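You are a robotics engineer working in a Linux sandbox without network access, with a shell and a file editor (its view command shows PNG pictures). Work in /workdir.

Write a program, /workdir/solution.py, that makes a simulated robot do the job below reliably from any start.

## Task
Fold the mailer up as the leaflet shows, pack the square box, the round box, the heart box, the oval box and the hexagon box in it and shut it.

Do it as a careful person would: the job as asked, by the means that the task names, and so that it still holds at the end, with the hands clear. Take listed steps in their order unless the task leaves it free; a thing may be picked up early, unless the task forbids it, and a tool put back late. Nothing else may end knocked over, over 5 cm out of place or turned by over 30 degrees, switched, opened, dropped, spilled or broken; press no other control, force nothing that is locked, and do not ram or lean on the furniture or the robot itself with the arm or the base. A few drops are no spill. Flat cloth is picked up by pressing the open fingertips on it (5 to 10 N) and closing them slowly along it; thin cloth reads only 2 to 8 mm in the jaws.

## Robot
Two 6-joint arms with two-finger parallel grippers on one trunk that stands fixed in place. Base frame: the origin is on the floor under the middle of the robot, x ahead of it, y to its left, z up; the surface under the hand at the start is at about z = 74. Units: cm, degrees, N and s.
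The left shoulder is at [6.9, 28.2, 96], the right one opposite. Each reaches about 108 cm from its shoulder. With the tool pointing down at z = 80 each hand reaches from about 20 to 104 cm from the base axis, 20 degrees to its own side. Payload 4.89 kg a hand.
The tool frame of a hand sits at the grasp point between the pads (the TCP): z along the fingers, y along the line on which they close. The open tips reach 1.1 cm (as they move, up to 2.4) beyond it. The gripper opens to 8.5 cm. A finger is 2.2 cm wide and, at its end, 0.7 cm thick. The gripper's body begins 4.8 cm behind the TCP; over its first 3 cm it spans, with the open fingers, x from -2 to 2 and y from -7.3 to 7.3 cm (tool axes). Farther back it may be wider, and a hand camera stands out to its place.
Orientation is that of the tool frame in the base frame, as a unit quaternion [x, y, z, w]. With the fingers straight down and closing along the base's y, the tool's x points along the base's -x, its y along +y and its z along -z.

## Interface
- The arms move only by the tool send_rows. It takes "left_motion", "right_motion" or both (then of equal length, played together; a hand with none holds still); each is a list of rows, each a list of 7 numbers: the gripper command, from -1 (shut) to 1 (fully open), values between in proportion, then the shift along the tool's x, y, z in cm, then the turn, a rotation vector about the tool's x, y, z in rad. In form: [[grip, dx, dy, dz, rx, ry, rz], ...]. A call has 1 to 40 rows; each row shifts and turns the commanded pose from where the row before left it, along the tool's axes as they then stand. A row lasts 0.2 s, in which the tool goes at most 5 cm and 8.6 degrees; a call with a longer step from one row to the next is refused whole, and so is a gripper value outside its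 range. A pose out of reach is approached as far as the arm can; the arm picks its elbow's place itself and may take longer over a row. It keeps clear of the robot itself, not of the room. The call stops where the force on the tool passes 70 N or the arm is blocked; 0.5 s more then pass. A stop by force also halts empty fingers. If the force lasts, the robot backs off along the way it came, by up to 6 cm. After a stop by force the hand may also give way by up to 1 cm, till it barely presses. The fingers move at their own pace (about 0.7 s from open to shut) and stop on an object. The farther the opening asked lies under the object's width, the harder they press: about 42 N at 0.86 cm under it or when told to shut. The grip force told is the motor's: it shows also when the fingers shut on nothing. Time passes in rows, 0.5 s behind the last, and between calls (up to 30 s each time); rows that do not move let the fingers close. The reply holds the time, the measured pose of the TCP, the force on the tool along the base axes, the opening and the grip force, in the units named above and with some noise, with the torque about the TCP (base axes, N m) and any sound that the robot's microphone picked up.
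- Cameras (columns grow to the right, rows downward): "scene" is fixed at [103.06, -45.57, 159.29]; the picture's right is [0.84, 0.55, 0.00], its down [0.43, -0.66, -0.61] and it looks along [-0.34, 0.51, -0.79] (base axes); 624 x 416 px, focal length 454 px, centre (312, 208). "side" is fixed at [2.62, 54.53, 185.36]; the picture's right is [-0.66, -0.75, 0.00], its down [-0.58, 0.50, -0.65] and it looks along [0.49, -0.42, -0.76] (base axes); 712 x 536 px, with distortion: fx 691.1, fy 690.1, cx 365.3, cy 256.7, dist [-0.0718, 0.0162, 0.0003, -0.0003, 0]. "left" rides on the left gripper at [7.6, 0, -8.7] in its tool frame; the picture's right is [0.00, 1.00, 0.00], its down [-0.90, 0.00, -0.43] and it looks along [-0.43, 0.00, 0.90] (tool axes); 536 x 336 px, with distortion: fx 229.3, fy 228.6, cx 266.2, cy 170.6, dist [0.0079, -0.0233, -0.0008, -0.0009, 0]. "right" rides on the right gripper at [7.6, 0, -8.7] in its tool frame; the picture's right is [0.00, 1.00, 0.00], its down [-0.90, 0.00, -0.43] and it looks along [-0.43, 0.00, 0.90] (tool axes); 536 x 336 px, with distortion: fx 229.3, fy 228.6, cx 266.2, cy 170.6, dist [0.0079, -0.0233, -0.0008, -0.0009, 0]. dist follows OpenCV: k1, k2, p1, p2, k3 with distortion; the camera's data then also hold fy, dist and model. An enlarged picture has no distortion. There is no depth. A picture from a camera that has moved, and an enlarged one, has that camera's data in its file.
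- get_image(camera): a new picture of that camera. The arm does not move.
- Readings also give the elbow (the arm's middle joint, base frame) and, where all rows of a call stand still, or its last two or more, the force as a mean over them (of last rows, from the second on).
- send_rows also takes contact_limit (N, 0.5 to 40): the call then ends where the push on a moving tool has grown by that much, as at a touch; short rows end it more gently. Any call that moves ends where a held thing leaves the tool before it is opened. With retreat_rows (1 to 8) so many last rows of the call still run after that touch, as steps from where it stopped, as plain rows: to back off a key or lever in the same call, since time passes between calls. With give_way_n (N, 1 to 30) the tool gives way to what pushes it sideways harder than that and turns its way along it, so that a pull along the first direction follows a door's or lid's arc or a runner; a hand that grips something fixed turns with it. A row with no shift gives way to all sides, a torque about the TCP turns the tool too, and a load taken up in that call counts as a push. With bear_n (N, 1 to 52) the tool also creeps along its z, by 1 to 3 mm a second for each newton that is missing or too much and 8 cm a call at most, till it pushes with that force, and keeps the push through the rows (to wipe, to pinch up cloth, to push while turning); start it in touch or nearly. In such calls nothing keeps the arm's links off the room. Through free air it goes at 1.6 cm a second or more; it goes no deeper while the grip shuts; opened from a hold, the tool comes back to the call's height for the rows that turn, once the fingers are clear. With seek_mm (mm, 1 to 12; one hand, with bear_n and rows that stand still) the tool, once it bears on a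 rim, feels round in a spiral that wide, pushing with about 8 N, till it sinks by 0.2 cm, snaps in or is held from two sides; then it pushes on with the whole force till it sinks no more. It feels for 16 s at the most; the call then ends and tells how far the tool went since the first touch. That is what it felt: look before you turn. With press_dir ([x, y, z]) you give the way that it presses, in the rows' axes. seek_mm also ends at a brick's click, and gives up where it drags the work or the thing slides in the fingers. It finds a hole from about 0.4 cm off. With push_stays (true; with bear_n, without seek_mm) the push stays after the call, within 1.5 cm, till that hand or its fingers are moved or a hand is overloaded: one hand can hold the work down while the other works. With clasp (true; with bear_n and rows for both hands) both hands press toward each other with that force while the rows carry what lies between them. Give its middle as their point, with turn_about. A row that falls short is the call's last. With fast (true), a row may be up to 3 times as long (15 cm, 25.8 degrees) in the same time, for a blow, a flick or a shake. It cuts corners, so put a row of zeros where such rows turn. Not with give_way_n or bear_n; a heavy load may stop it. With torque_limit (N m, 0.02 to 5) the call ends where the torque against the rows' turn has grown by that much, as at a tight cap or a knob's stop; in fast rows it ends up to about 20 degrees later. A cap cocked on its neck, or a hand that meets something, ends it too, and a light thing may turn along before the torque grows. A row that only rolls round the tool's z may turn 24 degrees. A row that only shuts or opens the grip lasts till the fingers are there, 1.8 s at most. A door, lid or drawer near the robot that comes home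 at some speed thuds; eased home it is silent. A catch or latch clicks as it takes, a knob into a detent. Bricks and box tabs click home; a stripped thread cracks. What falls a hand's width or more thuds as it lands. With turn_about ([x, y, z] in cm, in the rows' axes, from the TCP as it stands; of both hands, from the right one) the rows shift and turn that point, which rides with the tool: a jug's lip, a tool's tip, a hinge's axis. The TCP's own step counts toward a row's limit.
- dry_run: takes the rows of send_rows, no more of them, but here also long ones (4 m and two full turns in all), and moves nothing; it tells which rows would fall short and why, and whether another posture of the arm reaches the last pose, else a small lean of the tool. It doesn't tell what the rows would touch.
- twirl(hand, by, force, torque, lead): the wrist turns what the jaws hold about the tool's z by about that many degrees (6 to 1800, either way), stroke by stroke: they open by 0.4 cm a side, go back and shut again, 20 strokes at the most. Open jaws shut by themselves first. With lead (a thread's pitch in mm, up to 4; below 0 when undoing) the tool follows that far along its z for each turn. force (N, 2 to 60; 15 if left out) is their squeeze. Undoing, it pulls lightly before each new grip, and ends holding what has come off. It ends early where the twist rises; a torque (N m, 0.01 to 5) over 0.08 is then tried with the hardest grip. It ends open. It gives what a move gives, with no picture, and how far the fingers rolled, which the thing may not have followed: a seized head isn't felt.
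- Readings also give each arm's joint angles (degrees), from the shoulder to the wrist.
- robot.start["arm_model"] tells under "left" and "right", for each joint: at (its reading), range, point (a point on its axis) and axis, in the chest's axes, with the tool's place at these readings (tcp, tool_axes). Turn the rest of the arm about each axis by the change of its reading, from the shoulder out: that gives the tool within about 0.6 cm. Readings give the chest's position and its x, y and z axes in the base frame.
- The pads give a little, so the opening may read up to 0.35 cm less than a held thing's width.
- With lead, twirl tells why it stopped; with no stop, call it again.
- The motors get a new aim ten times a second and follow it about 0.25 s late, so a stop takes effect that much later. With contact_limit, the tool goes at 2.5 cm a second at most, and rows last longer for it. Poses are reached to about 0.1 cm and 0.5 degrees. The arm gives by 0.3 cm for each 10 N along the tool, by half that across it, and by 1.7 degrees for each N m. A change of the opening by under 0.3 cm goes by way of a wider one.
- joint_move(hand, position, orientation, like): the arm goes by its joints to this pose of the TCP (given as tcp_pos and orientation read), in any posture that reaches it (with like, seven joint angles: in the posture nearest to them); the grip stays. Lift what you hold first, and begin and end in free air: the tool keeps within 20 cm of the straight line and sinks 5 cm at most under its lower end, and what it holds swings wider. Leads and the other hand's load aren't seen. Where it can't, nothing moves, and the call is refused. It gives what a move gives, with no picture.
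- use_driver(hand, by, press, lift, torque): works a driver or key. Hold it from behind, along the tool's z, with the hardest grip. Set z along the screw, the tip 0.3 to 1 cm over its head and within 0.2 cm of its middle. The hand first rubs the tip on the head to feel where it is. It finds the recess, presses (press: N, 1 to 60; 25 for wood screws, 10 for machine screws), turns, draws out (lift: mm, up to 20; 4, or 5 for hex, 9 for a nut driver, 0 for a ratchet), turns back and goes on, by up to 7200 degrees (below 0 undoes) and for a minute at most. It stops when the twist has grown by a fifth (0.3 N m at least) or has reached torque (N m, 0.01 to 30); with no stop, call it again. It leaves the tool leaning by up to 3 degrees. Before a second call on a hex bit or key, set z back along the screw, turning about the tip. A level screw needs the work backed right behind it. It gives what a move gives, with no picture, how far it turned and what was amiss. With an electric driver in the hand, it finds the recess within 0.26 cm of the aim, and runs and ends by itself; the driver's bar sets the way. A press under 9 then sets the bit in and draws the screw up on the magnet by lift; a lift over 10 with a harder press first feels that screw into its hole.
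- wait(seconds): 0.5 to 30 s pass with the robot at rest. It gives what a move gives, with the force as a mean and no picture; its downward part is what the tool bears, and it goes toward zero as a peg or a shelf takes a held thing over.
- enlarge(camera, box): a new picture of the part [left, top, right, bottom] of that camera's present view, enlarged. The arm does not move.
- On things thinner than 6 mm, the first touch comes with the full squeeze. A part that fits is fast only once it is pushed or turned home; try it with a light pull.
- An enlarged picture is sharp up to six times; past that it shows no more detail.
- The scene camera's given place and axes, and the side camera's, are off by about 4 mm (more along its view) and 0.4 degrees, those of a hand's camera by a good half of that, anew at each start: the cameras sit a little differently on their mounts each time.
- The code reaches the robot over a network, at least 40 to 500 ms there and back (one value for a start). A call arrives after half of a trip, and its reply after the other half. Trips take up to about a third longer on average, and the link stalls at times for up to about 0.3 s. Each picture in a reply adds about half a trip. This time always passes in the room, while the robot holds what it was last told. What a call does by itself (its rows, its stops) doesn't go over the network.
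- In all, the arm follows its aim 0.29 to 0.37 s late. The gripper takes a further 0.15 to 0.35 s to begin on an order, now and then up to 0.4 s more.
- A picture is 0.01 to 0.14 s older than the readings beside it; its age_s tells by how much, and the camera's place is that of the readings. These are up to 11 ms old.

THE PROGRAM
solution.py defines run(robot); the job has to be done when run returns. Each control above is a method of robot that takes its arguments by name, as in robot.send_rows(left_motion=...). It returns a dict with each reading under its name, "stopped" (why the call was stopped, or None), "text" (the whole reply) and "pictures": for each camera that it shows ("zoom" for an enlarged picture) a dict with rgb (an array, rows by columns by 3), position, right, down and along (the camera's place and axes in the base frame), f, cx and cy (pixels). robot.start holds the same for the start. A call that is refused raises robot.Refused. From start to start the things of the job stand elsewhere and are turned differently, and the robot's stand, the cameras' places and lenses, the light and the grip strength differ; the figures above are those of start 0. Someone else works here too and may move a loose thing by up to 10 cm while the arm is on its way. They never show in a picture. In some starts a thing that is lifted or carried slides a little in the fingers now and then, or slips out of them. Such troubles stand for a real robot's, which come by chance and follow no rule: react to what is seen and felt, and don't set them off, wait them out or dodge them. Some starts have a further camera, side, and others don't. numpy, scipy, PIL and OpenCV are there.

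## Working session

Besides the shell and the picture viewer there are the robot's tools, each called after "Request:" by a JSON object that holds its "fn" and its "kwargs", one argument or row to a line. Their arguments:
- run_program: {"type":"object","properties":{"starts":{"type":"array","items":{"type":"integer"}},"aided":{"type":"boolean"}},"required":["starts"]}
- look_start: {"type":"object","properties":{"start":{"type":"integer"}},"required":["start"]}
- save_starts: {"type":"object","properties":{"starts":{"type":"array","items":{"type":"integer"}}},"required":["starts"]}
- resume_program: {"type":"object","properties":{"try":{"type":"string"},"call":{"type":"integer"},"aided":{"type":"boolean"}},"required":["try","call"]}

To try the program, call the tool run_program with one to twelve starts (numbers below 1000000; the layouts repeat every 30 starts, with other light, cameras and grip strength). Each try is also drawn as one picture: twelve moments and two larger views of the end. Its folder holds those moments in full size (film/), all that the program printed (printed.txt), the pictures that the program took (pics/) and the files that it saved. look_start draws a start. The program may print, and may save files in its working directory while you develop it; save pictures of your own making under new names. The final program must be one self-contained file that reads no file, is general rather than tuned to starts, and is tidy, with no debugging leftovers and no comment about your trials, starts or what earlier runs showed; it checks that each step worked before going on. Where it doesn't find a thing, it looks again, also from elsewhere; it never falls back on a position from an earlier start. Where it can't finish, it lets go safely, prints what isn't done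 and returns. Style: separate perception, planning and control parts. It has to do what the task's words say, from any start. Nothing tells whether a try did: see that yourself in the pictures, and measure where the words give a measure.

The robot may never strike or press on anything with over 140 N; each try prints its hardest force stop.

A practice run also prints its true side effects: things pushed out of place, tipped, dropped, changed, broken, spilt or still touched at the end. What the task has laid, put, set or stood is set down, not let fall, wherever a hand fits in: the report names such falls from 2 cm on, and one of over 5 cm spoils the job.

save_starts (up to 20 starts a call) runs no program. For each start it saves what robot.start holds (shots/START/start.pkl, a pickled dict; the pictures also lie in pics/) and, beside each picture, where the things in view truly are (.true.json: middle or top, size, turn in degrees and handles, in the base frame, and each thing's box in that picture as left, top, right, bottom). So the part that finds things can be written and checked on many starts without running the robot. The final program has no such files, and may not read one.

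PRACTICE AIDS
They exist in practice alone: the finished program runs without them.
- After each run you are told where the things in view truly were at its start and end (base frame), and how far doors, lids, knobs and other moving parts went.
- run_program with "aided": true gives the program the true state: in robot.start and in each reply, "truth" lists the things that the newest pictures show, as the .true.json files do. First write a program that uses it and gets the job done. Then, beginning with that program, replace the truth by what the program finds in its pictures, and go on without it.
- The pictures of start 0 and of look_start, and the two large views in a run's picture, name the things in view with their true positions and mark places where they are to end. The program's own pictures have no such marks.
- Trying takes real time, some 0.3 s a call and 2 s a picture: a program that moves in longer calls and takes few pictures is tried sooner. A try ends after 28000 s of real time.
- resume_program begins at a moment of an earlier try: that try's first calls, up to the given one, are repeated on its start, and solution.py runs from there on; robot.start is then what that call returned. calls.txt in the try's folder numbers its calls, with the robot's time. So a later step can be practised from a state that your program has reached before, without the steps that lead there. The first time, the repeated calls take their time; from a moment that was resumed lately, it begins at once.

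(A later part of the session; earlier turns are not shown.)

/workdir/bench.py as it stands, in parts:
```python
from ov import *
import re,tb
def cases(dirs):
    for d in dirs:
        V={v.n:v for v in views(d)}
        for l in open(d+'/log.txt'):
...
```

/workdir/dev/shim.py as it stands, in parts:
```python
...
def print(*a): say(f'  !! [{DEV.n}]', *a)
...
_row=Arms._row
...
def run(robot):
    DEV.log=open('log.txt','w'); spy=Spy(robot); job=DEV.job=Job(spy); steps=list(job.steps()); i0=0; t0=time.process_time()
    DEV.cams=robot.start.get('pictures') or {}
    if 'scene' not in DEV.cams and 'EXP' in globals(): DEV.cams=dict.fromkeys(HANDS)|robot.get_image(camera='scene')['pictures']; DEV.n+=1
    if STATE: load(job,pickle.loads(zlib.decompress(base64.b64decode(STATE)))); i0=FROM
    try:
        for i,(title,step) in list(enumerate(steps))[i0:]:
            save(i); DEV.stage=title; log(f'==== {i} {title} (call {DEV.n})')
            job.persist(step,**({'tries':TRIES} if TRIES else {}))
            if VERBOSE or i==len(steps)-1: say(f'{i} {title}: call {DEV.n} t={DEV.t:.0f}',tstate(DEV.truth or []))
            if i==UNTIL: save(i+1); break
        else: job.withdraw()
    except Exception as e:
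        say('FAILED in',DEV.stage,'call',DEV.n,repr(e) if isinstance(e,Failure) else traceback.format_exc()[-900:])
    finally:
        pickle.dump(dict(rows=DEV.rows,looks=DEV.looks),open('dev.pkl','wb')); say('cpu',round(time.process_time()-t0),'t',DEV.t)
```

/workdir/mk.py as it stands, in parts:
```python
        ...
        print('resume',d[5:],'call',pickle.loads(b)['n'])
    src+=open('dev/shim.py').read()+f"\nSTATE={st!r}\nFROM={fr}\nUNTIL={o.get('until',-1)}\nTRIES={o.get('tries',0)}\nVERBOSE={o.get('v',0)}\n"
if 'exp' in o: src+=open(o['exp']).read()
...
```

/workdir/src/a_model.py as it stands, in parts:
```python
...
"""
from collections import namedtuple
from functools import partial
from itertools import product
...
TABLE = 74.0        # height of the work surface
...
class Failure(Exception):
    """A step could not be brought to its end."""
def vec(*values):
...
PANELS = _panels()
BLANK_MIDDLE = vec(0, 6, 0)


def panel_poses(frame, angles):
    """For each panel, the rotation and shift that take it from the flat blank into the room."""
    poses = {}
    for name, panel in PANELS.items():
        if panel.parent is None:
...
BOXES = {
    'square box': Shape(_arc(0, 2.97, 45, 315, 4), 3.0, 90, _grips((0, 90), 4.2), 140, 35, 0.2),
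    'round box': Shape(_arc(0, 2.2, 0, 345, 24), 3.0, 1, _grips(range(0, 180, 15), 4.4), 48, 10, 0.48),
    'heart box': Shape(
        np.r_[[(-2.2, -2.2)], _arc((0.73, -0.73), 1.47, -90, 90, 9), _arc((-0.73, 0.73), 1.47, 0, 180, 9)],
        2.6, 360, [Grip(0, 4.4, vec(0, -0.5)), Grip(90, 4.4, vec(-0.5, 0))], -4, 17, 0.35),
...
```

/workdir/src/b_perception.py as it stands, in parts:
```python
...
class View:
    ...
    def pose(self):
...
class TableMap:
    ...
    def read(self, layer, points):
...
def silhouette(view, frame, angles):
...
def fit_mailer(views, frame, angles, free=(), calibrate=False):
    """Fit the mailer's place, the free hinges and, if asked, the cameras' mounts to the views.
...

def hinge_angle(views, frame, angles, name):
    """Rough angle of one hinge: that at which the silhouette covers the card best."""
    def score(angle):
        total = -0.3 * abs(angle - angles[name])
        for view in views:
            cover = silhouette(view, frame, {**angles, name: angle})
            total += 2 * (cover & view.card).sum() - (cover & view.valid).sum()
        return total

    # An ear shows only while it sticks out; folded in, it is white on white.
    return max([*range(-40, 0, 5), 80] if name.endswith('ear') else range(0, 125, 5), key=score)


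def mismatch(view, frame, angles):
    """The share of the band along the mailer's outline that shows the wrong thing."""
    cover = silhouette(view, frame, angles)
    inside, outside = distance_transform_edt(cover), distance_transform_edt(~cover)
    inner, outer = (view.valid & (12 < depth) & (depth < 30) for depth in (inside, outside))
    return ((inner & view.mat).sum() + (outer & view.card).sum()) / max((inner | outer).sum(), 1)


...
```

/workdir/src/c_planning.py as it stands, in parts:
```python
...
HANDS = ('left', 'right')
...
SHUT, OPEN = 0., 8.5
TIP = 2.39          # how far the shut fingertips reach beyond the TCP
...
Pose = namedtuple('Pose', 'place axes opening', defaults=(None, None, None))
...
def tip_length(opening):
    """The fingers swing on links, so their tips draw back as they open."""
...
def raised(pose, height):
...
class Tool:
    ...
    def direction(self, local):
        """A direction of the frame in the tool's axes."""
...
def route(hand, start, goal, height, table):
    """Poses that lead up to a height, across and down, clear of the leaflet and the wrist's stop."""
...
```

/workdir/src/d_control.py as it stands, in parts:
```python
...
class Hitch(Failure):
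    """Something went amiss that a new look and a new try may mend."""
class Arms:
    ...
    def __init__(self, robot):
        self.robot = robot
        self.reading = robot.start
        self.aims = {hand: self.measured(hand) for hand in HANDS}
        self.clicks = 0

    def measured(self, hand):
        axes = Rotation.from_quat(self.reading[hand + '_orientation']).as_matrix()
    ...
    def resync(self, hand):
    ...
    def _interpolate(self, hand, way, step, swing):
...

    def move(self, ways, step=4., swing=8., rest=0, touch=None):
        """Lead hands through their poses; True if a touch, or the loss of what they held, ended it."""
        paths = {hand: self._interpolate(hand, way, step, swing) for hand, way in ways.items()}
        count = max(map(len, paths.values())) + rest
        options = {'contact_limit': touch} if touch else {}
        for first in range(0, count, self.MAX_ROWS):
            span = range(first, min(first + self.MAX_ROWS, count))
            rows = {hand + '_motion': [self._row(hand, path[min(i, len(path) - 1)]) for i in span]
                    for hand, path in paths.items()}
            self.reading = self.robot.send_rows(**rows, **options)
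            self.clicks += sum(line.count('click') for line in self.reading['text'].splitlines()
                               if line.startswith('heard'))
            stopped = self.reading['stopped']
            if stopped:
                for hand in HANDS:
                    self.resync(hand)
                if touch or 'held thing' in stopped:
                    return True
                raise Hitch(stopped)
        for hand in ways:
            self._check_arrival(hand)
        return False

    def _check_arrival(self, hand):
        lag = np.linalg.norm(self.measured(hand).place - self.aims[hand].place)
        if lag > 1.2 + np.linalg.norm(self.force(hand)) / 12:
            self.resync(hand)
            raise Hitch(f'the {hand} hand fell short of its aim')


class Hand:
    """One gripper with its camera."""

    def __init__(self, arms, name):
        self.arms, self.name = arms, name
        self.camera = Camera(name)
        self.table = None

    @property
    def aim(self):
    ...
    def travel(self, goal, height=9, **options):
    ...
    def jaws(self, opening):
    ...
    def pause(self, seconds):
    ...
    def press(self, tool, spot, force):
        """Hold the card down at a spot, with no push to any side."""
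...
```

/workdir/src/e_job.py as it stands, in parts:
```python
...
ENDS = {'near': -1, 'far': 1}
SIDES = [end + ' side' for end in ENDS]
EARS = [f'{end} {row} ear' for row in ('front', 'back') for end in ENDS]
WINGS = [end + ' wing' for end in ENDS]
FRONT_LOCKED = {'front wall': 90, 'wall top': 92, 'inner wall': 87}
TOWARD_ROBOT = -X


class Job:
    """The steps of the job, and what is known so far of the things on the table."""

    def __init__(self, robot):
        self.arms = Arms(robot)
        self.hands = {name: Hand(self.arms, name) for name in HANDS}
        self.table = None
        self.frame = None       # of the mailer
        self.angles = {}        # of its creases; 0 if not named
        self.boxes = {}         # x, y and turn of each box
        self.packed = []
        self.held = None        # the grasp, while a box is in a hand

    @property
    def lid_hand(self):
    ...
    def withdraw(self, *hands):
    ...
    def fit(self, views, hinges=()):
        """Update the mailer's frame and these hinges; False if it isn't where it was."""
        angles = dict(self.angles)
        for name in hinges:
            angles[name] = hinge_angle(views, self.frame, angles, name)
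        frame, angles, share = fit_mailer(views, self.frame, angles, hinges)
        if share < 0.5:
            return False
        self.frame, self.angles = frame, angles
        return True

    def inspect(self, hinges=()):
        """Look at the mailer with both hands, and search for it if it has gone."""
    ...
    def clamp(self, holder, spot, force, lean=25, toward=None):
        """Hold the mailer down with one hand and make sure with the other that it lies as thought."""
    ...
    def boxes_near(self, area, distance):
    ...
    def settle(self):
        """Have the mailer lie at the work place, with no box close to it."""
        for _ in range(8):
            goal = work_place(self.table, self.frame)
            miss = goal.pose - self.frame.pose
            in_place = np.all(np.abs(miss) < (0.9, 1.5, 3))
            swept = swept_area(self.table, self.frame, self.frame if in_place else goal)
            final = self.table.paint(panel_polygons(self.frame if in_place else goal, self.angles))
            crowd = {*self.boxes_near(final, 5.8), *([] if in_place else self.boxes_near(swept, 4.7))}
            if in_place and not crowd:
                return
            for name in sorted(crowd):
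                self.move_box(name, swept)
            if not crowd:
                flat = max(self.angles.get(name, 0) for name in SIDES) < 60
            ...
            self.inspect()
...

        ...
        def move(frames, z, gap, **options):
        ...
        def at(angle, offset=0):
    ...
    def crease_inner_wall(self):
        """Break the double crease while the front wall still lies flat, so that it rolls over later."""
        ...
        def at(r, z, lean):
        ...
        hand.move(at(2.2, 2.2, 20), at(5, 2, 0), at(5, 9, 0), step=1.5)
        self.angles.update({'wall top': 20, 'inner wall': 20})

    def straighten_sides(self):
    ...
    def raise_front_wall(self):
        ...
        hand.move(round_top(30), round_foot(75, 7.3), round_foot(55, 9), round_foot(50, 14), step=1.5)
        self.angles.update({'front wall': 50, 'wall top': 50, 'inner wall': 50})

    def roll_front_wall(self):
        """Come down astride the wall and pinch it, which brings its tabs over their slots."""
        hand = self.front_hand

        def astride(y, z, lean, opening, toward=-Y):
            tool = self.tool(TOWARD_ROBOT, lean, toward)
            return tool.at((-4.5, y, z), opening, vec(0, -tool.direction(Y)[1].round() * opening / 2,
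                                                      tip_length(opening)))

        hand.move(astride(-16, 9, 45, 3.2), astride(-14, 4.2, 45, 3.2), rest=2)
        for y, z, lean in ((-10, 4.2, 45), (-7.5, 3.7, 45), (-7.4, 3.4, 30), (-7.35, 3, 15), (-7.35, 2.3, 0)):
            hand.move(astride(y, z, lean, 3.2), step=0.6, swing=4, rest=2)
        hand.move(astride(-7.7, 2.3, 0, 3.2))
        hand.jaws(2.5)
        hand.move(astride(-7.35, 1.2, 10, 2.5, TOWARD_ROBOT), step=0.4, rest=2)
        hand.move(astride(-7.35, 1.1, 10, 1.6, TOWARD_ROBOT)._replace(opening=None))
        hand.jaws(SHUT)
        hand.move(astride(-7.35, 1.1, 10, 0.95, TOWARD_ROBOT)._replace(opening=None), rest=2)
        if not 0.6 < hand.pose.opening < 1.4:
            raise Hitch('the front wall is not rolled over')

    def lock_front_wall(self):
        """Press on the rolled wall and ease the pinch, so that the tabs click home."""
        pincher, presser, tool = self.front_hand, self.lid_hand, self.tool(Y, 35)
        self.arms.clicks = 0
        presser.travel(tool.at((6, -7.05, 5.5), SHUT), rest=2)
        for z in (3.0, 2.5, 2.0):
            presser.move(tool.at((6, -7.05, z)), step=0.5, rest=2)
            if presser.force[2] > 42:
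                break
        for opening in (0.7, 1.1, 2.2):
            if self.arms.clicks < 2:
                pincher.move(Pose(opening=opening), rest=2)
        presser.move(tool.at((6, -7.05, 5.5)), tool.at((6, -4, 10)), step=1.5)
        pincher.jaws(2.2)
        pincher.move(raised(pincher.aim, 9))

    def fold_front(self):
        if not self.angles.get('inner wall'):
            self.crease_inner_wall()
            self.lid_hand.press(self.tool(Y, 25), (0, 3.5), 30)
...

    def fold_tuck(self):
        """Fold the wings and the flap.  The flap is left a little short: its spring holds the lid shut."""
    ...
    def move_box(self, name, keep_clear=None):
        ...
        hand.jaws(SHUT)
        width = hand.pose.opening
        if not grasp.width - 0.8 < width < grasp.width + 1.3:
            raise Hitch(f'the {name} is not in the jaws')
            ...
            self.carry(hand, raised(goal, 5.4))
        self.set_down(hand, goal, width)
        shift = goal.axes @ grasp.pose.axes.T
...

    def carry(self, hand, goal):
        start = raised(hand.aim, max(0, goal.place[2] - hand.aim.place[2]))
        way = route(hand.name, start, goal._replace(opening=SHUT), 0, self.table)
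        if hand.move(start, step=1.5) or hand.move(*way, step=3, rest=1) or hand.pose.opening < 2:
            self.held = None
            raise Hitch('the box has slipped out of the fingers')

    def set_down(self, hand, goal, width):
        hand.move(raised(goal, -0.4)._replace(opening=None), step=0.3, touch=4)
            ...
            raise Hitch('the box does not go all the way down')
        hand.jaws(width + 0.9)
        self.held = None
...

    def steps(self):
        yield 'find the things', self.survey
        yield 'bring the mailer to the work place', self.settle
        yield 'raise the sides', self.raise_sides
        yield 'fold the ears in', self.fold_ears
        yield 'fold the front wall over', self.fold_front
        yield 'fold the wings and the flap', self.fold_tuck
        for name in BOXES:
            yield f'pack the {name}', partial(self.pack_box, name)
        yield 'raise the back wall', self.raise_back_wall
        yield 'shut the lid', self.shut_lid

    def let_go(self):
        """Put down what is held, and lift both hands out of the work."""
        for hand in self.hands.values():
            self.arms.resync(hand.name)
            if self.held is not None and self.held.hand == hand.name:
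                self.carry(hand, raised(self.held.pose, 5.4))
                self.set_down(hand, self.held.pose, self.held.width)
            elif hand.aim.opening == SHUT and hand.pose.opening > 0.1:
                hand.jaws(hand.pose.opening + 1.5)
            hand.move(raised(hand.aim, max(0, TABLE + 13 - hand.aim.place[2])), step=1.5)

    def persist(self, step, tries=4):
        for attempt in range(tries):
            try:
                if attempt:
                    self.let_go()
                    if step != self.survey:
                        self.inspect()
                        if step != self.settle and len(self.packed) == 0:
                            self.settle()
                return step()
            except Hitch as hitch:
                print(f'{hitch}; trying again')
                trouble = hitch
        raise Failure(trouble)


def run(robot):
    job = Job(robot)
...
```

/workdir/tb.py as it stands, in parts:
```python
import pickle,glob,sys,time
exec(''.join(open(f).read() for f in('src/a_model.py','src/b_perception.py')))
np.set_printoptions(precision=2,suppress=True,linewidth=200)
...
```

```bash
cd /workdir; cat > sub.py <<'E'
def sub(f,a,b,n=1):
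    s=open(f).read(); assert s.count(a)>=1,(f,a); open(f,'w').write(s.replace(a,b,n))
def between(f,a,b,new):
    s=open(f).read(); i=s.index(a); j=s.index(b,i) if b else len(s); open(f,'w').write(s[:i]+new+s[j:])
M,P,L,C,J,S='src/a_model.py','src/b_perception.py','src/c_planning.py','src/d_control.py','src/e_job.py','dev/shim.py'
E
python3 - <<'E'
from sub import *
sub(M,"from collections import namedtuple\n","import re\nfrom collections import namedtuple\nfrom contextlib import suppress\n")
sub(M,"BLANK_MIDDLE = vec(0, 6, 0)\n",'''BLANK_MIDDLE = vec(0, 6, 0)

# The three creases of the front wall, at the stages of its folding.
FRONT_FLAT, FRONT_CREASED, FRONT_RAISED, FRONT_SPRUNG, FRONT_LOCKED = (
    dict(zip(('front wall', 'wall top', 'inner wall'), angles))
    for angles in ((0, 0, 0), (0, 10, 24), (46, 12, 30), (52, 35, 68), (89, 89, 90)))
''')
between(P,"def hinge_angle(","def mismatch",'''def rough_angles(views, frame, angles, name):
    """The angles, with one hinge set so that the silhouette covers the card best."""
    def score(state):
        total = -0.3 * abs(state[name] - angles.get(name, 0))
        for view in views:
            cover = silhouette(view, frame, {**angles, **state})
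            total += 2 * (cover & view.card).sum() - (cover & view.valid).sum()
        return total

    if name == 'front wall':
        states = FRONT_FLAT, FRONT_CREASED, FRONT_RAISED, FRONT_SPRUNG, FRONT_LOCKED
    elif name.endswith('ear'):      # it shows only while it sticks out; folded in, it is white on white
        states = [{name: angle} for angle in (*range(-40, 0, 5), 80)]
    else:
        states = [{name: angle} for angle in range(0, 115, 5)]
    return {**angles, **max(states, key=score)}


''')
between(C,"    def move(self, ways","class Hand:",'''    def move(self, ways, step=4., swing=8., rest=0, touch=None):
        """Lead hands through their poses; True if a touch ended it."""
        paths = {hand: self._interpolate(hand, way, step, swing) for hand, way in ways.items()}
        count = max(map(len, paths.values())) + rest
        options = {'contact_limit': touch} if touch else {}
        for first in range(0, count, self.MAX_ROWS):
            span = range(first, min(first + self.MAX_ROWS, count))
            rows = {hand + '_motion': [self._row(hand, path[min(i, len(path) - 1)]) for i in span]
                    for hand, path in paths.items()}
            self.reading = self.robot.send_rows(**rows, **options)
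            self.clicks += sum(line.count('click') for line in self.reading['text'].splitlines()
                               if line.startswith('heard'))
            stopped = self.reading['stopped']
            if not stopped:
                continue
            told = {hand: paths.get(hand, [self.aims[hand]]) for hand in HANDS}
            for hand in HANDS:
                self.resync(hand)
            if 'held thing' in stopped and not self.carrying:
                # Only card has sprung out of the jaws: both hands take up again what they were doing.
                done = first + int(re.search(r'row (\\d+)', stopped)[1])
                return self.move({hand: path[min(done, len(path) - 1):] for hand, path in told.items()},
                                 step, swing, rest, touch)
            if touch and 'held thing' not in stopped:
                return True
            raise Hitch(stopped)
        for hand in ways:
            lag = np.linalg.norm(self.measured(hand).place - self.aims[hand].place)
            if lag > 1.2 + np.linalg.norm(self.force(hand)) / 12:
                self.resync(hand)
                raise Hitch(f'the {hand} hand fell short of its aim')
        return False


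''')
sub(C,"        self.clicks = 0\n","        self.clicks = 0\n        self.carrying = None    # the grasp, while a box is in a hand\n")
sub(J,"FRONT_LOCKED = {'front wall': 90, 'wall top': 92, 'inner wall': 87}\n","")
sub(J,"        self.held = None        # the grasp, while a box is in a hand\n","")
s=open(J).read().replace("self.held","self.arms.carrying"); open(J,'w').write(s)
sub(J,'''        angles = dict(self.angles)
        for name in hinges:
            angles[name] = hinge_angle(views, self.frame, angles, name)
        frame, angles, share = fit_mailer(views, self.frame, angles, hinges)
''','''        frame, angles, share = fit_mailer(views, self.frame, self.angles)
        if hinges:
            frame = frame if share > 0.35 else self.frame
            for name in hinges:
                angles = rough_angles(views, frame, angles, name)
            frame, angles, share = fit_mailer(views, frame, angles, hinges)
''')
sub(J,"self.angles.update({'wall top': 20, 'inner wall': 20})","self.angles.update(FRONT_CREASED)")
sub(J,"self.angles.update({'front wall': 50, 'wall top': 50, 'inner wall': 50})","self.angles.update(FRONT_RAISED)")
between(J,"    def roll_front_wall","    def fold_tuck",'''    def roll_front_wall(self):
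        """Come down astride the wall and pinch it, which brings its tabs over their slots."""
        hand = self.front_hand

        def astride(y, z, lean, gap, toward=-Y):
            tool = self.tool(TOWARD_ROBOT, lean, toward)
            return tool.at((-5.5, y, z), None, vec(0, -tool.direction(Y)[1].round() * gap / 2, tip_length(gap)))

        hand.move(astride(-16, 9, 45, 3.4)._replace(opening=3.4), astride(-14, 4.2, 45, 3.4))
        hand.move(*[astride(y, z, lean, 3.4) for y, z, lean in (
            (-10, 4.2, 45), (-7.5, 3.7, 45), (-7.4, 3.4, 30), (-7.35, 3, 15), (-7.35, 2.3, 0))],
            step=0.4, swing=2.5, rest=2)
        self.angles.update(FRONT_SPRUNG)
        hand.move(astride(-7.7, 2.3, 0, 3.4))
        hand.jaws(2.5)
        hand.move(astride(-7.35, 1.2, 15, 2.5, TOWARD_ROBOT), step=0.4, swing=3, rest=2)
        hand.move(astride(-7.35, 1.1, 15, 1.6, TOWARD_ROBOT))
        hand.jaws(SHUT)
        for z in (1.2, 1.6, 2.0):       # tabs that dig into the floor come free as the pinch rises
            hand.move(astride(-7.35, z, 15, 0.95, TOWARD_ROBOT), step=0.2, rest=5)
            if 0.6 < hand.pose.opening < 1.15:
                return
        raise Hitch('the front wall is not rolled over')

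    def lock_front_wall(self):
        """Press on the rolled wall and ease the pinch, so that the tabs click home."""
        pincher, presser = self.front_hand, self.lid_hand
        on_top = partial(self.tool(Y, 20).at, opening=SHUT, contact=TIP * Z)
        presser.travel(on_top((6, -6.7, 6)), rest=2)
        for force, opening in ((42, 0.7), (55, 1.1)):
            for _ in range(4):
                if presser.force[2] < force - 4 and presser.aim.place[2] > TABLE + 3.6:
                    presser.move(raised(presser.aim, (presser.force[2] - force) / 24), step=0.5, rest=2)
            pincher.move(Pose(opening=opening), rest=3)
            if self.arms.clicks >= 2:
                break
        presser.move(on_top((6, -6.7, 6)), on_top((6, -3, 10)), step=1.5)
        pincher.jaws(5)
        pincher.move(raised(pincher.aim, 9))

    def fold_front(self):
        if self.angles.get('front wall', 0) < 20 and self.angles.get('inner wall', 0) < 10:
            self.crease_inner_wall()
            self.lid_hand.press(self.tool(Y, 25), (0, 3.5), 30)
        else:
            self.clamp(self.lid_hand, (0, 3.5), 30)
        if self.angles['front wall'] < 80:
            self.straighten_sides()
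        if self.angles['front wall'] < 20:
            self.arms.clicks = 0
            self.raise_front_wall()
        self.roll_front_wall()
        self.lock_front_wall()
        self.angles.update({name: 90 for name in SIDES + [end + ' front ear' for end in ENDS]})
        self.inspect(['front wall'])
        if self.arms.clicks < 2 or self.angles['front wall'] < 80:
            raise Hitch('the tabs have not clicked home')

''')
sub(J,"hand.move(astride(-16, 9, 45, 3.4)._replace(opening=3.4), astride(-14, 4.2, 45, 3.4))","hand.travel(astride(-16, 9, 45, 3.4)._replace(opening=3.4))\n        hand.move(astride(-14, 4.2, 45, 3.4))")
between(J,"    def carry(self","    def set_down",'''    def carry(self, hand, goal):
        start = raised(hand.aim, max(0, goal.place[2] - hand.aim.place[2]))
        hand.move(start, step=1.5)
        hand.move(*route(hand.name, start, goal._replace(opening=SHUT), 0, self.table), step=3, rest=1)
        if hand.pose.opening < 2:
            raise Hitch('the box has slipped out of the fingers')

''')
between(J,"    def steps(self)",None,'''    def steps(self):
        yield Step('find the things', self.survey, None)
        yield Step('raise the sides', self.raise_sides, SIDES + EARS)
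        yield Step('fold the ears in', self.fold_ears, SIDES + EARS)
        yield Step('fold the front wall over', self.fold_front, ['front wall'])
        yield Step('fold the wings and the flap', self.fold_tuck, WINGS + ['flap'])
        for name in BOXES:
            yield Step(f'pack the {name}', partial(self.pack_box, name), [])
        yield Step('raise the back wall', self.raise_back_wall, ['back wall'])
        yield Step('shut the lid', self.shut_lid, ['back wall', 'lid'])

    def let_go(self):
        """Put down what is held, and lift both hands out of the work."""
        grasp = self.arms.carrying
        if grasp is not None:
            hand = self.hands[grasp.hand]
            hand.pause(0.5)
            with suppress(Hitch):
                if hand.pose.opening > 2:
                    self.carry(hand, raised(grasp.pose, 5.4))
                    self.set_down(hand, grasp.pose)
            self.arms.carrying = None
        for hand in sorted(self.hands.values(), key=lambda hand: hand.force[2]):
            with suppress(Hitch):
                if 0.1 < hand.pose.opening < 5:
                    hand.jaws(hand.pose.opening + 1.5)
                hand.move(raised(hand.aim, max(0, TABLE + 13 - hand.aim.place[2])), step=1.5, rest=2)
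            self.arms.resync(hand.name)

    def persist(self, step, tries=5):
        for attempt in range(tries):
            try:
                if attempt:
                    self.let_go()
                if step.hinges is not None:
                    if attempt:
                        self.inspect(step.hinges)
                    self.settle()
                return step.action()
            except Hitch as hitch:
                print(f'{step.title}: {hitch}')
        raise Failure(f'no success in {tries} tries')


def run(robot):
    job = Job(robot)
    steps = list(job.steps())
    try:
        while steps:
            job.persist(steps[0])
            steps.pop(0)
    except (Failure, robot.Refused) as failure:
        print(f'Stopped: {failure}.  Not done: {", ".join(step.title for step in steps)}.')
        job.let_go()
    with suppress(Hitch):
        job.withdraw()
''')
sub(J,"TOWARD_ROBOT = -X\n","TOWARD_ROBOT = -X\n\n# After a hitch, the hinges that a step moves are measured anew.\nStep = namedtuple('Step', 'title action hinges')\n")
sub(J,"self.set_down(hand, goal, width)","self.set_down(hand, goal)")
sub(J,"def set_down(self, hand, goal, width):","def set_down(self, hand, goal):")
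sub(J,"hand.jaws(width + 0.9)","hand.jaws(hand.pose.opening + 0.9)")
sub(J,'''        width = hand.pose.opening
        if not grasp.width - 0.8 < width < grasp.width + 1.3:''','''        if not grasp.width - 0.8 < hand.pose.opening < grasp.width + 1.3:''')
# settle: tolerant once the tray stands, and no parking of boxes while packing
sub(J,'''            in_place = np.all(np.abs(miss) < (0.9, 1.5, 3))
''','''            in_place = np.all(np.abs(miss) < ((2.5, 3, 8) if self.packed else (1.2, 2, 4)))
''')
sub(J,"crowd = {*self.boxes_near(final, 5.8), *([] if in_place else self.boxes_near(swept, 4.7))}",
"""crowd = set() if in_place else set(self.boxes_near(swept, 4.7))
            if self.angles.get('flap', 0) < 60:
                crowd.update(self.boxes_near(final, 5.8))""")
sub(S,"for i,(title,step) in list(enumerate(steps))[i0:]:\n","for i,step in list(enumerate(steps))[i0:]:\n            title=step.title\n")
E
python3 mk.py tries=3 v=1; grep -n "held" src/*.py | head -20
```

```text
src/c_planning.py:161:    """The pose at which the held box stands at a place, spun by an angle."""
src/c_planning.py:185:    """The pose that puts the held box in its cell, if there is one."""
src/c_planning.py:195:    """The pose that sets the held box down on a free spot close by, well within the arm's reach."""
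src/d_control.py:70:            if 'held thing' in stopped and not self.carrying:
src/d_control.py:75:            if touch and 'held thing' not in stopped:
src/e_job.py:585:        """Put down what is held, and lift both hands out of the work."""
```

Request:
{"fn": "run_program", "kwargs": {
  "starts": [0,3,13,5],
  "aided": true
}}

```text
start 0: the program ran to its end; ended at 814 s after 334 calls; force stops 1, the hardest at 70 N; side effects: none; picture: runs/052_start0/film.png
truly, at the start (base frame, cm): mailer middle [78.9, -3.2, 74.1], turned 31.0 degrees; square box middle [95.1, -18.7, 75.5], turned -179.0 degrees; mailer inside top [78.8, -3.1, 74.3], turned 31.0 degrees; round box middle [73.8, 33.0, 75.5], turned -81.0 degrees; heart box middle [64.2, -23.0, 75.3], turned -85.0 degrees; oval box middle [67.6, 43.4, 75.4], turned 8.0 degrees; hexagon box middle [75.0, -30.2, 75.5], turned 77.0 degrees; mailer lid flap middle [65.6, 19.3, 74.1], turned to 0.0 degrees (shut 90.0, open 0.0); mailer left front ear middle [74.0, -17.0, 74.1], turned to -0.0 degrees (shut 90.0, open 0.0); mailer lid middle [69.8, 12.2, 74.1], turned to -0.0 degrees (shut 90.0, open 0.0); mailer right lid wing middle [78.5, 17.6, 74.1], turned to 0.0 degrees (shut 90.0, open 0.0); mailer left lid wing middle [60.8, 7.2, 74.1], turned to 0.0 degrees (shut 90.0, open 0.0); mailer left side middle [69.2, -8.9, 74.1], turned to 0.0 degrees (shut 90.0, open 0.0); mailer inner wall middle [86.0, -15.3, 74.1], turned to 0.0 degrees (shut 90.0, open 0.0); mailer wall top middle [84.8, -13.2, 74.1], turned to -0.0 degrees (shut 90.0, open 0.0); mailer front wall middle [83.6, -11.2, 74.1], turned to -0.0 degrees (shut 90.0, open 0.0)
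truly, at the end (base frame, cm): mailer middle [69.8, -8.6, 74.1], turned 0.0 degrees; square box middle [75.4, -11.1, 75.8], turned -179.0 degrees; mailer inside top [69.8, -8.5, 74.3], turned 0.0 degrees; round box middle [64.3, -10.9, 75.8], turned -79.0 degrees; heart box middle [71.4, -5.7, 75.6], turned 48.0 degrees; oval box middle [70.0, -11.3, 75.7], turned -1.0 degrees; hexagon box middle [64.8, -5.7, 75.8], turned 149.0 degrees; mailer wall top middle [69.8, -15.5, 78.2], turned to 92.5 degrees (shut 90.0, open 0.0); mailer left front ear middle [63.2, -15.5, 76.2], turned to 89.5 degrees (shut 90.0, open 0.0); mailer front wall middle [69.8, -15.8, 76.2], turned to 89.3 degrees (shut 90.0, open 0.0); mailer lid flap middle [69.8, -14.7, 76.9], turned to 87.2 degrees (shut 90.0, open 0.0); mailer inner wall middle [69.8, -15.1, 76.2], turned to 86.5 degrees (shut 90.0, open 0.0); mailer right front ear middle [76.4, -15.5, 76.2], turned to 89.5 degrees (shut 90.0, open 0.0); mailer left lid wing middle [61.2, -8.2, 76.9], turned to 93.5 degrees (shut 90.0, open 0.0); mailer left side middle [60.6, -8.7, 76.2], turned to 89.4 degrees (shut 90.0, open 0.0); mailer lid middle [69.8, -7.9, 78.4], turned to 91.9 degrees (shut 90.0, open 0.0)
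truly, parts that move: mailer lid flap turns from 90 (shut) to 0 (open) degrees: 0 at the start, -0.1 to 134.3 on the way, 87.2 at the end; mailer left front ear turns from 90 (shut) to 0 (open) degrees: -0 at the start, -51.7 to 138.9 on the way, 89.5 at the end; mailer lid turns from 90 (shut) to 0 (open) degrees: -0 at the start, -27.7 to 93 on the way, 91.9 at the end; mailer right lid wing turns from 90 (shut) to 0 (open) degrees: 0 at the start, 0 to 162.1 on the way, 96.7 at the end; mailer left lid wing turns from 90 (shut) to 0 (open) degrees: 0 at the start, 0 to 164.4 on the way, 93.5 at the end; mailer left side turns from 90 (shut) to 0 (open) degrees: 0 at the start, -0.2 to 152.3 on the way, 89.4 at the end; mailer inner wall turns from 90 (shut) to 0 (open) degrees: 0 at the start, -0.2 to 122.3 on the way, 86.5 at the end; mailer wall top turns from 90 (shut) to 0 (open) degrees: -0 at the start, -0.1 to 92.8 on the way, 92.5 at the end
0 find the things: call 24 t=48 iw=0 l=0 lf=0 lfe=0 llw=0 ls=0 rlw=0 wt=0 dM=[0.06 0.12] 0.6
1 raise the sides: call 82 t=190 fw=0 iw=0 l=0 lf=0 lfe=-27 ls=90 rfe=-20 rs=89 wt=0 dM=[0.09 0.05] 0.2
2 fold the ears in: call 114 t=286 fw=0 iw=0 l=0 lf=0 lfe=80 ls=85 rfe=78 rs=83 wt=0 dM=[0.09 0.03] 0.2
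3 fold the front wall over: call 171 t=417 fw=89 iw=96 l=0 lf=0 lfe=90 ls=89 rfe=90 rs=89 wt=83 dM=[-0.02  0.06] 0.2
4 fold the wings and the flap: call 216 t=534 fw=89 iw=96 l=0 lf=78 lfe=90 ls=89 rfe=90 rlw=97 wt=83 dM=[-0.    0.09] -0.0
5 pack the square box: call 231 t=568 bw=0 fw=89 iw=96 lbe=81 ls=89 rbe=79 rfe=90 rs=89 wt=83 dM=[-0.14 -0.09] 0.7
6 pack the round box: call 246 t=600 bw=0 fw=89 iw=96 lbe=81 ls=89 rbe=79 rfe=90 rs=89 wt=83 dM=[-0.13  0.06] 0.8
7 pack the heart box: call 266 t=644 bw=0 fw=89 iw=96 lbe=81 ls=89 rbe=79 rfe=90 rs=89 wt=83 dM=[-0.17 -0.04] 0.7
8 pack the oval box: call 281 t=675 bw=0 fw=89 iw=96 lbe=81 ls=89 rbe=79 rfe=90 rs=89 wt=83 dM=[-0.16  0.05] 0.8
9 pack the hexagon box: call 296 t=708 bw=0 fw=89 iw=96 lbe=81 ls=89 rbe=79 rfe=90 rs=89 wt=83 dM=[-0.16 -0.03] 0.7
10 raise the back wall: call 316 t=770 fw=89 iw=96 lf=78 lfe=90 llw=94 ls=89 rfe=90 rs=88 wt=83 dM=[-0.07 -0.21] -0.9
  [332] stops so far: 1, the hardest at 70 N
  [333] stops so far: 1, the hardest at 70 N
11 shut the lid: call 333 t=810 fw=89 iw=86 l=92 lf=87 lfe=90 llw=94 rfe=90 rlw=97 wt=92 dM=[ 0.26 -0.04] 0.0
  [334] stops so far: 1, the hardest at 70 N
cpu 33 t 814.2

start 3: the program ran to its end; ended at 1004 s after 369 calls; force stops 1, the hardest at 70 N; side effects: none; picture: runs/052_start3/film.png
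truly, at the start (base frame, cm): mailer middle [82.9, -5.0, 74.1], turned 27.0 degrees; square box middle [83.9, -36.0, 75.5], turned 158.0 degrees; mailer inside top [82.8, -4.8, 74.3], turned 27.0 degrees; round box middle [82.4, 28.8, 75.5], turned -147.0 degrees; heart box middle [95.5, -28.6, 75.3], turned 5.0 degrees; oval box middle [74.6, 27.3, 75.4], turned 38.0 degrees; hexagon box middle [69.6, -21.3, 75.5], turned 161.0 degrees; mailer left front ear middle [77.3, -18.5, 74.1], turned to -0.0 degrees (shut 90.0, open 0.0); mailer left side middle [72.9, -10.2, 74.1], turned to 0.0 degrees (shut 90.0, open 0.0); mailer left lid wing middle [65.4, 6.4, 74.1], turned to 0.0 degrees (shut 90.0, open 0.0); mailer wall top middle [88.3, -15.3, 74.1], turned to -0.0 degrees (shut 90.0, open 0.0); mailer inner wall middle [89.3, -17.4, 74.1], turned to 0.0 degrees (shut 90.0, open 0.0); mailer front wall middle [87.2, -13.2, 74.1], turned to -0.0 degrees (shut 90.0, open 0.0); mailer left back ear middle [68.8, -2.0, 74.1], turned to 0.0 degrees (shut 90.0, open 0.0); mailer lid flap middle [70.9, 18.2, 74.1], turned to 0.0 degrees (shut 90.0, open 0.0); mailer lid middle [74.7, 10.9, 74.1], turned to -0.0 degrees (shut 90.0, open 0.0)
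truly, at the end (base frame, cm): mailer middle [74.7, -9.1, 74.1], turned -3.0 degrees; square box middle [80.3, -12.0, 75.8], turned 176.0 degrees; mailer inside top [74.7, -8.9, 74.3], turned -3.0 degrees; round box middle [68.9, -11.1, 75.8], turned -156.0 degrees; heart box middle [76.5, -6.6, 75.6], turned 47.0 degrees; oval box middle [74.6, -11.6, 75.7], turned -3.0 degrees; hexagon box middle [69.6, -6.6, 75.8], turned -86.0 degrees; mailer left front ear middle [67.8, -15.5, 76.1], turned to 89.5 degrees (shut 90.0, open 0.0); mailer wall top middle [74.3, -15.9, 78.2], turned to 93.7 degrees (shut 90.0, open 0.0); mailer front wall middle [74.3, -16.2, 76.2], turned to 89.3 degrees (shut 90.0, open 0.0); mailer inner wall middle [74.3, -15.5, 76.2], turned to 85.3 degrees (shut 90.0, open 0.0); mailer lid flap middle [74.3, -15.1, 76.3], turned to 85.1 degrees (shut 90.0, open 0.0); mailer right front ear middle [80.8, -16.2, 76.1], turned to 89.5 degrees (shut 90.0, open 0.0); mailer left side middle [65.6, -8.5, 76.2], turned to 91.4 degrees (shut 90.0, open 0.0); mailer left lid wing middle [66.2, -8.1, 76.6], turned to 97.2 degrees (shut 90.0, open 0.0); mailer lid middle [74.7, -8.3, 78.1], turned to 94.3 degrees (shut 90.0, open 0.0)
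truly, parts that move: mailer left front ear turns from 90 (shut) to 0 (open) degrees: -0 at the start, -54.2 to 141.2 on the way, 89.5 at the end; mailer left side turns from 90 (shut) to 0 (open) degrees: 0 at the start, -0.3 to 153 on the way, 91.4 at the end; mailer left lid wing turns from 90 (shut) to 0 (open) degrees: 0 at the start, -0.1 to 167.4 on the way, 97.2 at the end; mailer wall top turns from 90 (shut) to 0 (open) degrees: -0 at the start, -0 to 98.6 on the way, 93.7 at the end; mailer inner wall turns from 90 (shut) to 0 (open) degrees: 0 at the start, -0.2 to 109.2 on the way, 85.3 at the end; mailer front wall turns from 90 (shut) to 0 (open) degrees: -0 at the start, -0 to 90.6 on the way, 89.3 at the end; mailer left back ear turns from 90 (shut) to 0 (open) degrees: 0 at the start, -54.2 to 140.9 on the way, 86.2 at the end; mailer lid flap turns from 90 (shut) to 0 (open) degrees: 0 at the start, -0.1 to 139 on the way, 85.1 at the end
0 find the things: call 24 t=54 l=0 lf=0 lfe=0 llw=0 ls=0 rlw=0 dM=[0.03 0.02] -0.3
1 raise the sides: call 94 t=236 fw=0 iw=0 l=0 lf=0 lfe=-28 ls=91 rfe=-18 rs=88 wt=0 dM=[0.04 0.02] 0.5
2 fold the ears in: call 128 t=343 fw=0 iw=0 l=0 lf=0 lfe=81 ls=87 rfe=79 rs=83 wt=0 dM=[0.06 0.01] 0.6
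3 fold the front wall over: call 185 t=489 fw=89 iw=85 l=0 lf=0 lfe=90 ls=91 rfe=90 rs=90 wt=94 dM=[-0.04  0.02] -0.2
4 fold the wings and the flap: call 228 t=613 fw=89 iw=85 l=0 lf=81 lfe=90 llw=100 rfe=90 rlw=99 wt=94 dM=[-0.01  0.01] 0.6
5 pack the square box: call 243 t=650 bw=0 fw=89 iw=85 lbe=81 ls=90 rbe=83 rfe=90 rs=90 wt=94 dM=[-0.01  0.04] -0.4
6 pack the round box: call 258 t=685 bw=0 fw=89 iw=85 lbe=81 ls=90 rbe=83 rfe=90 rs=90 wt=94 dM=[-0.05 -0.02] -0.5
7 pack the heart box: call 278 t=732 bw=0 fw=89 iw=85 lbe=81 ls=90 rbe=83 rfe=90 rs=90 wt=94 dM=[-0.05 -0.03] -0.5
8 pack the oval box: call 293 t=766 bw=0 fw=89 iw=85 lbe=81 ls=90 rbe=83 rfe=90 rs=90 wt=94 dM=[-0.02 -0.02] -0.5
9 pack the hexagon box: call 308 t=803 bw=0 fw=89 iw=85 lbe=81 ls=90 rbe=83 rfe=90 rs=90 wt=94 dM=[ 0.01 -0.01] 0.1
10 raise the back wall: call 329 t=872 fw=89 iw=85 lf=81 lfe=90 llw=95 ls=90 rfe=90 rs=90 wt=94 dM=[-0.33 -0.02] -0.9
  [345] stops so far: 1, the hardest at 70 N
  [346] stops so far: 1, the hardest at 70 N
  !! [346] shut the lid: the left hand fell short of its aim
  [347] stops so far: 1, the hardest at 70 N
  [348] stops so far: 1, the hardest at 70 N
  [349] stops so far: 1, the hardest at 70 N
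  [353] stops so far: 1, the hardest at 70 N
  [354] stops so far: 1, the hardest at 70 N
  [355] stops so far: 1, the hardest at 70 N
  [356] stops so far: 1, the hardest at 70 N
  [357] stops so far: 1, the hardest at 70 N
  [358] stops so far: 1, the hardest at 70 N
  [359] stops so far: 1, the hardest at 70 N
  [360] stops so far: 1, the hardest at 70 N
  [361] stops so far: 1, the hardest at 70 N
  [362] stops so far: 1, the hardest at 70 N
  [363] stops so far: 1, the hardest at 70 N
  [364] stops so far: 1, the hardest at 70 N
  [365] stops so far: 1, the hardest at 70 N
  [367] stops so far: 1, the hardest at 70 N
  [368] stops so far: 1, the hardest at 70 N
11 shut the lid: call 368 t=1000 fw=89 iw=85 l=94 lf=85 lfe=90 llw=97 ls=91 rfe=90 wt=94 dM=[ 0.34 -0.24] -1.2
  [369] stops so far: 1, the hardest at 70 N
cpu 38 t 1004.0

start 13: the program ran to its end; ended at 892 s after 363 calls; force stops 0; side effects: none; picture: runs/052_start13/film.png
truly, at the start (base frame, cm): mailer middle [79.0, 5.8, 74.1], turned -172.0 degrees; square box middle [73.1, -29.5, 75.5], turned -125.0 degrees; mailer inside top [79.0, 5.6, 74.3], turned -172.0 degrees; round box middle [73.4, 32.4, 75.5], turned -131.0 degrees; heart box middle [108.9, -18.6, 75.3], turned 116.0 degrees; oval box middle [99.7, 27.6, 75.4], turned -62.0 degrees; hexagon box middle [81.9, -32.9, 75.5], turned -91.0 degrees; mailer right front ear middle [66.7, 13.6, 74.1], turned to -0.0 degrees (shut 90.0, open 0.0); mailer right side middle [67.9, 4.3, 74.1], turned to 0.0 degrees (shut 90.0, open 0.0); mailer right lid wing middle [71.3, -13.6, 74.1], turned to 0.0 degrees (shut 90.0, open 0.0); mailer lid flap middle [82.4, -20.2, 74.1], turned to 0.0 degrees (shut 90.0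, open 0.0); mailer inner wall middle [77.2, 19.6, 74.1], turned to 0.0 degrees (shut 90.0, open 0.0); mailer wall top middle [77.5, 17.3, 74.1], turned to -0.0 degrees (shut 90.0, open 0.0); mailer front wall middle [77.8, 14.9, 74.1], turned to -0.0 degrees (shut 90.0, open 0.0); mailer right back ear middle [69.1, -4.8, 74.1], turned to 0.0 degrees (shut 90.0, open 0.0); mailer lid middle [81.4, -12.0, 74.1], turned to 0.0 degrees (shut 90.0, open 0.0)
truly, at the end (base frame, cm): mailer middle [73.3, 9.7, 74.2], turned -178.0 degrees; square box middle [78.9, 12.1, 75.8], turned -88.0 degrees; mailer inside top [73.3, 9.5, 74.3], turned -178.0 degrees; round box middle [67.7, 11.9, 75.8], turned -129.0 degrees; heart box middle [73.9, 6.8, 75.6], turned -137.0 degrees; oval box middle [73.3, 12.3, 75.7], turned 1.0 degrees; hexagon box middle [68.1, 6.8, 75.8], turned 32.0 degrees; mailer wall top middle [73.0, 16.5, 78.2], turned to 95.1 degrees (shut 90.0, open 0.0); mailer front wall middle [73.0, 16.9, 76.2], turned to 89.3 degrees (shut 90.0, open 0.0); mailer inner wall middle [73.0, 16.2, 76.2], turned to 83.9 degrees (shut 90.0, open 0.0); mailer left front ear middle [79.6, 16.8, 76.2], turned to 89.5 degrees (shut 90.0, open 0.0); mailer right side middle [64.2, 9.3, 76.2], turned to 89.8 degrees (shut 90.0, open 0.0); mailer lid flap middle [73.5, 3.5, 90.6], turned to 79.6 degrees (shut 90.0, open 0.0); mailer right lid wing middle [65.0, 2.2, 84.0], turned to 94.4 degrees (shut 90.0, open 0.0); mailer left side middle [82.5, 10.1, 76.2], turned to 89.8 degrees (shut 90.0, open 0.0)
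truly, parts that move: mailer right front ear turns from 90 (shut) to 0 (open) degrees: -0 at the start, -58.5 to 142.2 on the way, 89.5 at the end; mailer right side turns from 90 (shut) to 0 (open) degrees: 0 at the start, -1.3 to 154.3 on the way, 89.8 at the end; mailer right lid wing turns from 90 (shut) to 0 (open) degrees: 0 at the start, -0.1 to 169.3 on the way, 94.4 at the end; mailer lid flap turns from 90 (shut) to 0 (open) degrees: 0 at the start, -0.1 to 136.6 on the way, 79.6 at the end; mailer inner wall turns from 90 (shut) to 0 (open) degrees: 0 at the start, -0.1 to 108.2 on the way, 83.9 at the end; mailer wall top turns from 90 (shut) to 0 (open) degrees: -0 at the start, -0 to 97.4 on the way, 95.1 at the end; mailer front wall turns from 90 (shut) to 0 (open) degrees: -0 at the start, -0 to 90 on the way, 89.3 at the end; mailer right back ear turns from 90 (shut) to 0 (open) degrees: 0 at the start, -58.4 to 136.4 on the way, 84.6 at the end
0 find the things: call 24 t=47 fw=0 iw=0 l=0 lf=0 rfe=0 rlw=0 wt=0 dM=[0.05 0.03] 0.4
1 raise the sides: call 69 t=159 fw=0 iw=0 l=0 lf=0 lfe=-22 ls=89 rfe=-31 rs=92 wt=0 dM=[0.04 0.02] -0.3
2 fold the ears in: call 103 t=256 fw=0 iw=0 l=0 lf=0 lfe=79 ls=84 rfe=81 rs=85 wt=0 dM=[0.09 0.  ] -0.4
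3 fold the front wall over: call 157 t=382 fw=89 iw=86 l=0 lf=0 lfe=90 ls=90 rfe=90 rs=90 wt=93 dM=[-0.06 -0.01] -0.3
4 fold the wings and the flap: call 203 t=501 fw=89 iw=86 l=0 lf=79 lfe=90 llw=101 ls=90 rfe=90 wt=93 dM=[0.03 0.  ] 0.2
5 pack the square box: call 218 t=537 bw=0 fw=89 iw=86 lbe=78 lfe=90 ls=90 rbe=78 rs=90 wt=93 dM=[-0.03 -0.01] 0.3
6 pack the round box: call 233 t=568 bw=0 fw=89 iw=86 lbe=78 lfe=90 ls=90 rbe=78 rs=90 wt=93 dM=[ 0.06 -0.12] 0.3
  !! [253] pack the heart box: stopped in row 9 (right hand): the held thing left the tool; the commanded pose is now the measured one
7 pack the heart box: call 279 t=661 bw=0 fw=89 iw=86 lbe=78 lfe=90 ls=90 rbe=78 rs=90 wt=93 dM=[-0.02 -0.  ] 0.4
  !! [288] pack the oval box: stopped in row 8 (left hand): the held thing left the tool; the commanded pose is now the measured one
8 pack the oval box: call 309 t=722 bw=0 fw=89 iw=86 lbe=78 lfe=90 ls=90 rbe=78 rs=90 wt=93 dM=[ 0.04 -0.18] 0.3
9 pack the hexagon box: call 324 t=755 bw=0 fw=89 iw=86 lbe=78 lfe=90 ls=90 rbe=78 rs=90 wt=93 dM=[-0.1  -0.03] 0.5
10 raise the back wall: call 345 t=818 fw=89 iw=92 lf=79 lfe=90 ls=89 rfe=90 rlw=94 rs=89 wt=87 dM=[-0.22  0.24] 0.5
11 shut the lid: call 362 t=888 fw=89 iw=84 l=47 lf=80 lfe=90 llw=101 rfe=90 rlw=94 wt=95 dM=[0.15 0.37] 1.4
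cpu 38 t 892.2

start 5: the program ran to its end; ended at 824 s after 333 calls; force stops 1, the hardest at 70 N; side effects: sample hexagon broken; picture: runs/052_start5/film.png
truly, at the start (base frame, cm): mailer middle [73.7, -2.5, 74.1], turned 0.0 degrees; square box middle [66.2, -36.5, 75.5], turned -59.0 degrees; mailer inside top [73.7, -2.3, 74.3], turned 0.0 degrees; round box middle [92.2, 17.1, 75.5], turned 73.0 degrees; heart box middle [89.2, -29.6, 75.3], turned 21.0 degrees; oval box middle [83.8, 35.6, 75.4], turned -90.0 degrees; hexagon box middle [74.8, -29.4, 75.5], turned 115.0 degrees; mailer left lid wing middle [63.5, 15.7, 74.1], turned to 0.0 degrees (shut 90.0, open 0.0); mailer lid flap middle [73.7, 23.7, 74.1], turned to 0.0 degrees (shut 90.0, open 0.0); mailer lid middle [73.7, 15.5, 74.1], turned to 0.0 degrees (shut 90.0, open 0.0); mailer left back ear middle [62.5, 6.7, 74.1], turned to 0.0 degrees (shut 90.0, open 0.0); mailer inner wall middle [73.7, -16.4, 74.1], turned to 0.0 degrees (shut 90.0, open 0.0); mailer wall top middle [73.7, -14.1, 74.1], turned to -0.0 degrees (shut 90.0, open 0.0); mailer back wall middle [73.7, 6.8, 74.1], turned to -0.0 degrees (shut 90.0, open 0.0); mailer front wall middle [73.7, -11.7, 74.1], turned to -0.0 degrees (shut 90.0, open 0.0); mailer left front ear middle [62.5, -11.8, 74.1], turned to -0.0 degrees (shut 90.0, open 0.0)
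truly, at the end (base frame, cm): mailer middle [69.0, -10.1, 74.1], turned 1.0 degrees; square box middle [74.7, -12.6, 75.8], turned -89.0 degrees; mailer inside top [69.0, -9.9, 74.3], turned 1.0 degrees; round box middle [63.5, -12.4, 75.8], turned 71.0 degrees; heart box middle [70.3, -6.2, 75.6], turned 137.0 degrees; oval box middle [69.2, -12.6, 75.7], turned -178.0 degrees; hexagon box middle [63.8, -7.3, 75.8], turned -150.0 degrees; mailer wall top middle [69.0, -16.9, 78.2], turned to 93.5 degrees (shut 90.0, open 0.0); mailer left front ear middle [62.4, -17.0, 76.2], turned to 89.5 degrees (shut 90.0, open 0.0); mailer front wall middle [69.1, -17.2, 76.2], turned to 89.3 degrees (shut 90.0, open 0.0); mailer inner wall middle [69.0, -16.5, 76.2], turned to 85.5 degrees (shut 90.0, open 0.0); mailer lid flap middle [69.0, -16.1, 76.5], turned to 85.8 degrees (shut 90.0, open 0.0); mailer right front ear middle [75.6, -16.8, 76.2], turned to 89.5 degrees (shut 90.0, open 0.0); mailer left side middle [59.8, -10.2, 76.2], turned to 89.5 degrees (shut 90.0, open 0.0); mailer lid middle [69.0, -9.4, 78.2], turned to 93.6 degrees (shut 90.0, open 0.0); mailer left lid wing middle [60.3, -9.7, 76.6], turned to 91.7 degrees (shut 90.0, open 0.0)
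truly, parts that move: mailer left lid wing turns from 90 (shut) to 0 (open) degrees: 0 at the start, -0.8 to 161.8 on the way, 91.7 at the end; mailer lid flap turns from 90 (shut) to 0 (open) degrees: 0 at the start, 0 to 131.3 on the way, 85.8 at the end; mailer lid turns from 90 (shut) to 0 (open) degrees: 0 at the start, -28.8 to 93.6 on the way, 93.6 at the end; mailer left back ear turns from 90 (shut) to 0 (open) degrees: 0 at the start, -56.3 to 136.9 on the way, 84.3 at the end; mailer inner wall turns from 90 (shut) to 0 (open) degrees: 0 at the start, -0.1 to 109.5 on the way, 85.5 at the end; mailer wall top turns from 90 (shut) to 0 (open) degrees: -0 at the start, -0 to 94.3 on the way, 93.5 at the end; mailer back wall turns from 90 (shut) to 0 (open) degrees: -0 at the start, -0.2 to 90.8 on the way, 87 at the end; mailer front wall turns from 90 (shut) to 0 (open) degrees: -0 at the start, -0.1 to 90 on the way, 89.3 at the end
0 find the things: call 24 t=48 fw=0 iw=0 l=0 lbe=0 lf=0 lfe=0 llw=0 rlw=0 wt=0 dM=[ 0.05 -0.03] 0.1
1 raise the sides: call 80 t=185 fw=0 iw=0 l=0 lf=0 lfe=-30 ls=91 rfe=-28 rs=91 wt=0 dM=[0.03 0.03] -0.3
2 fold the ears in: call 114 t=284 fw=0 iw=0 l=0 lf=0 lfe=82 ls=85 rfe=78 rs=85 wt=0 dM=[0.02 0.01] -0.2
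3 fold the front wall over: call 172 t=420 fw=89 iw=96 l=0 lf=0 lfe=90 ls=89 rfe=90 rs=89 wt=83 dM=[ 0.02 -0.06] -0.4
4 fold the wings and the flap: call 215 t=538 fw=89 iw=96 l=0 lf=76 lfe=90 llw=97 ls=89 rfe=90 wt=83 dM=[-0.06 -0.04] 0.2
5 pack the square box: call 230 t=572 bw=0 fw=89 iw=96 lbe=78 ls=89 rbe=79 rfe=90 rs=89 wt=83 dM=[-0.11 -0.08] -0.5
6 pack the round box: call 245 t=606 bw=0 fw=89 iw=96 lbe=78 ls=89 rbe=79 rfe=90 rs=89 wt=83 dM=[-0.13  0.02] 0.2
7 pack the heart box: call 265 t=648 bw=0 fw=89 iw=96 lbe=78 ls=89 rbe=79 rfe=90 rs=89 wt=83 dM=[-0.09 -0.05] 0.3
8 pack the oval box: call 280 t=682 bw=0 fw=89 iw=96 lbe=78 ls=89 rbe=79 rfe=90 rs=89 wt=83 dM=[-0.1  -0.03] 0.1
  [287] heard: crack
9 pack the hexagon box: call 295 t=716 bw=0 fw=89 iw=96 lbe=78 ls=89 rbe=79 rfe=90 rs=89 wt=83 dM=[-0.11 -0.1 ] 0.1
10 raise the back wall: call 315 t=778 fw=89 iw=96 lf=76 lfe=90 llw=92 ls=88 rfe=90 rs=88 wt=83 dM=[ 0.11 -0.52] 0.7
  [331] stops so far: 1, the hardest at 70 N
  [332] stops so far: 1, the hardest at 70 N
11 shut the lid: call 332 t=820 fw=89 iw=86 l=94 lf=86 lfe=90 llw=92 rfe=90 rlw=99 wt=94 dM=[ 0.37 -0.47] 0.1
  [333] stops so far: 1, the hardest at 70 N
cpu 34 t 824.0
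```

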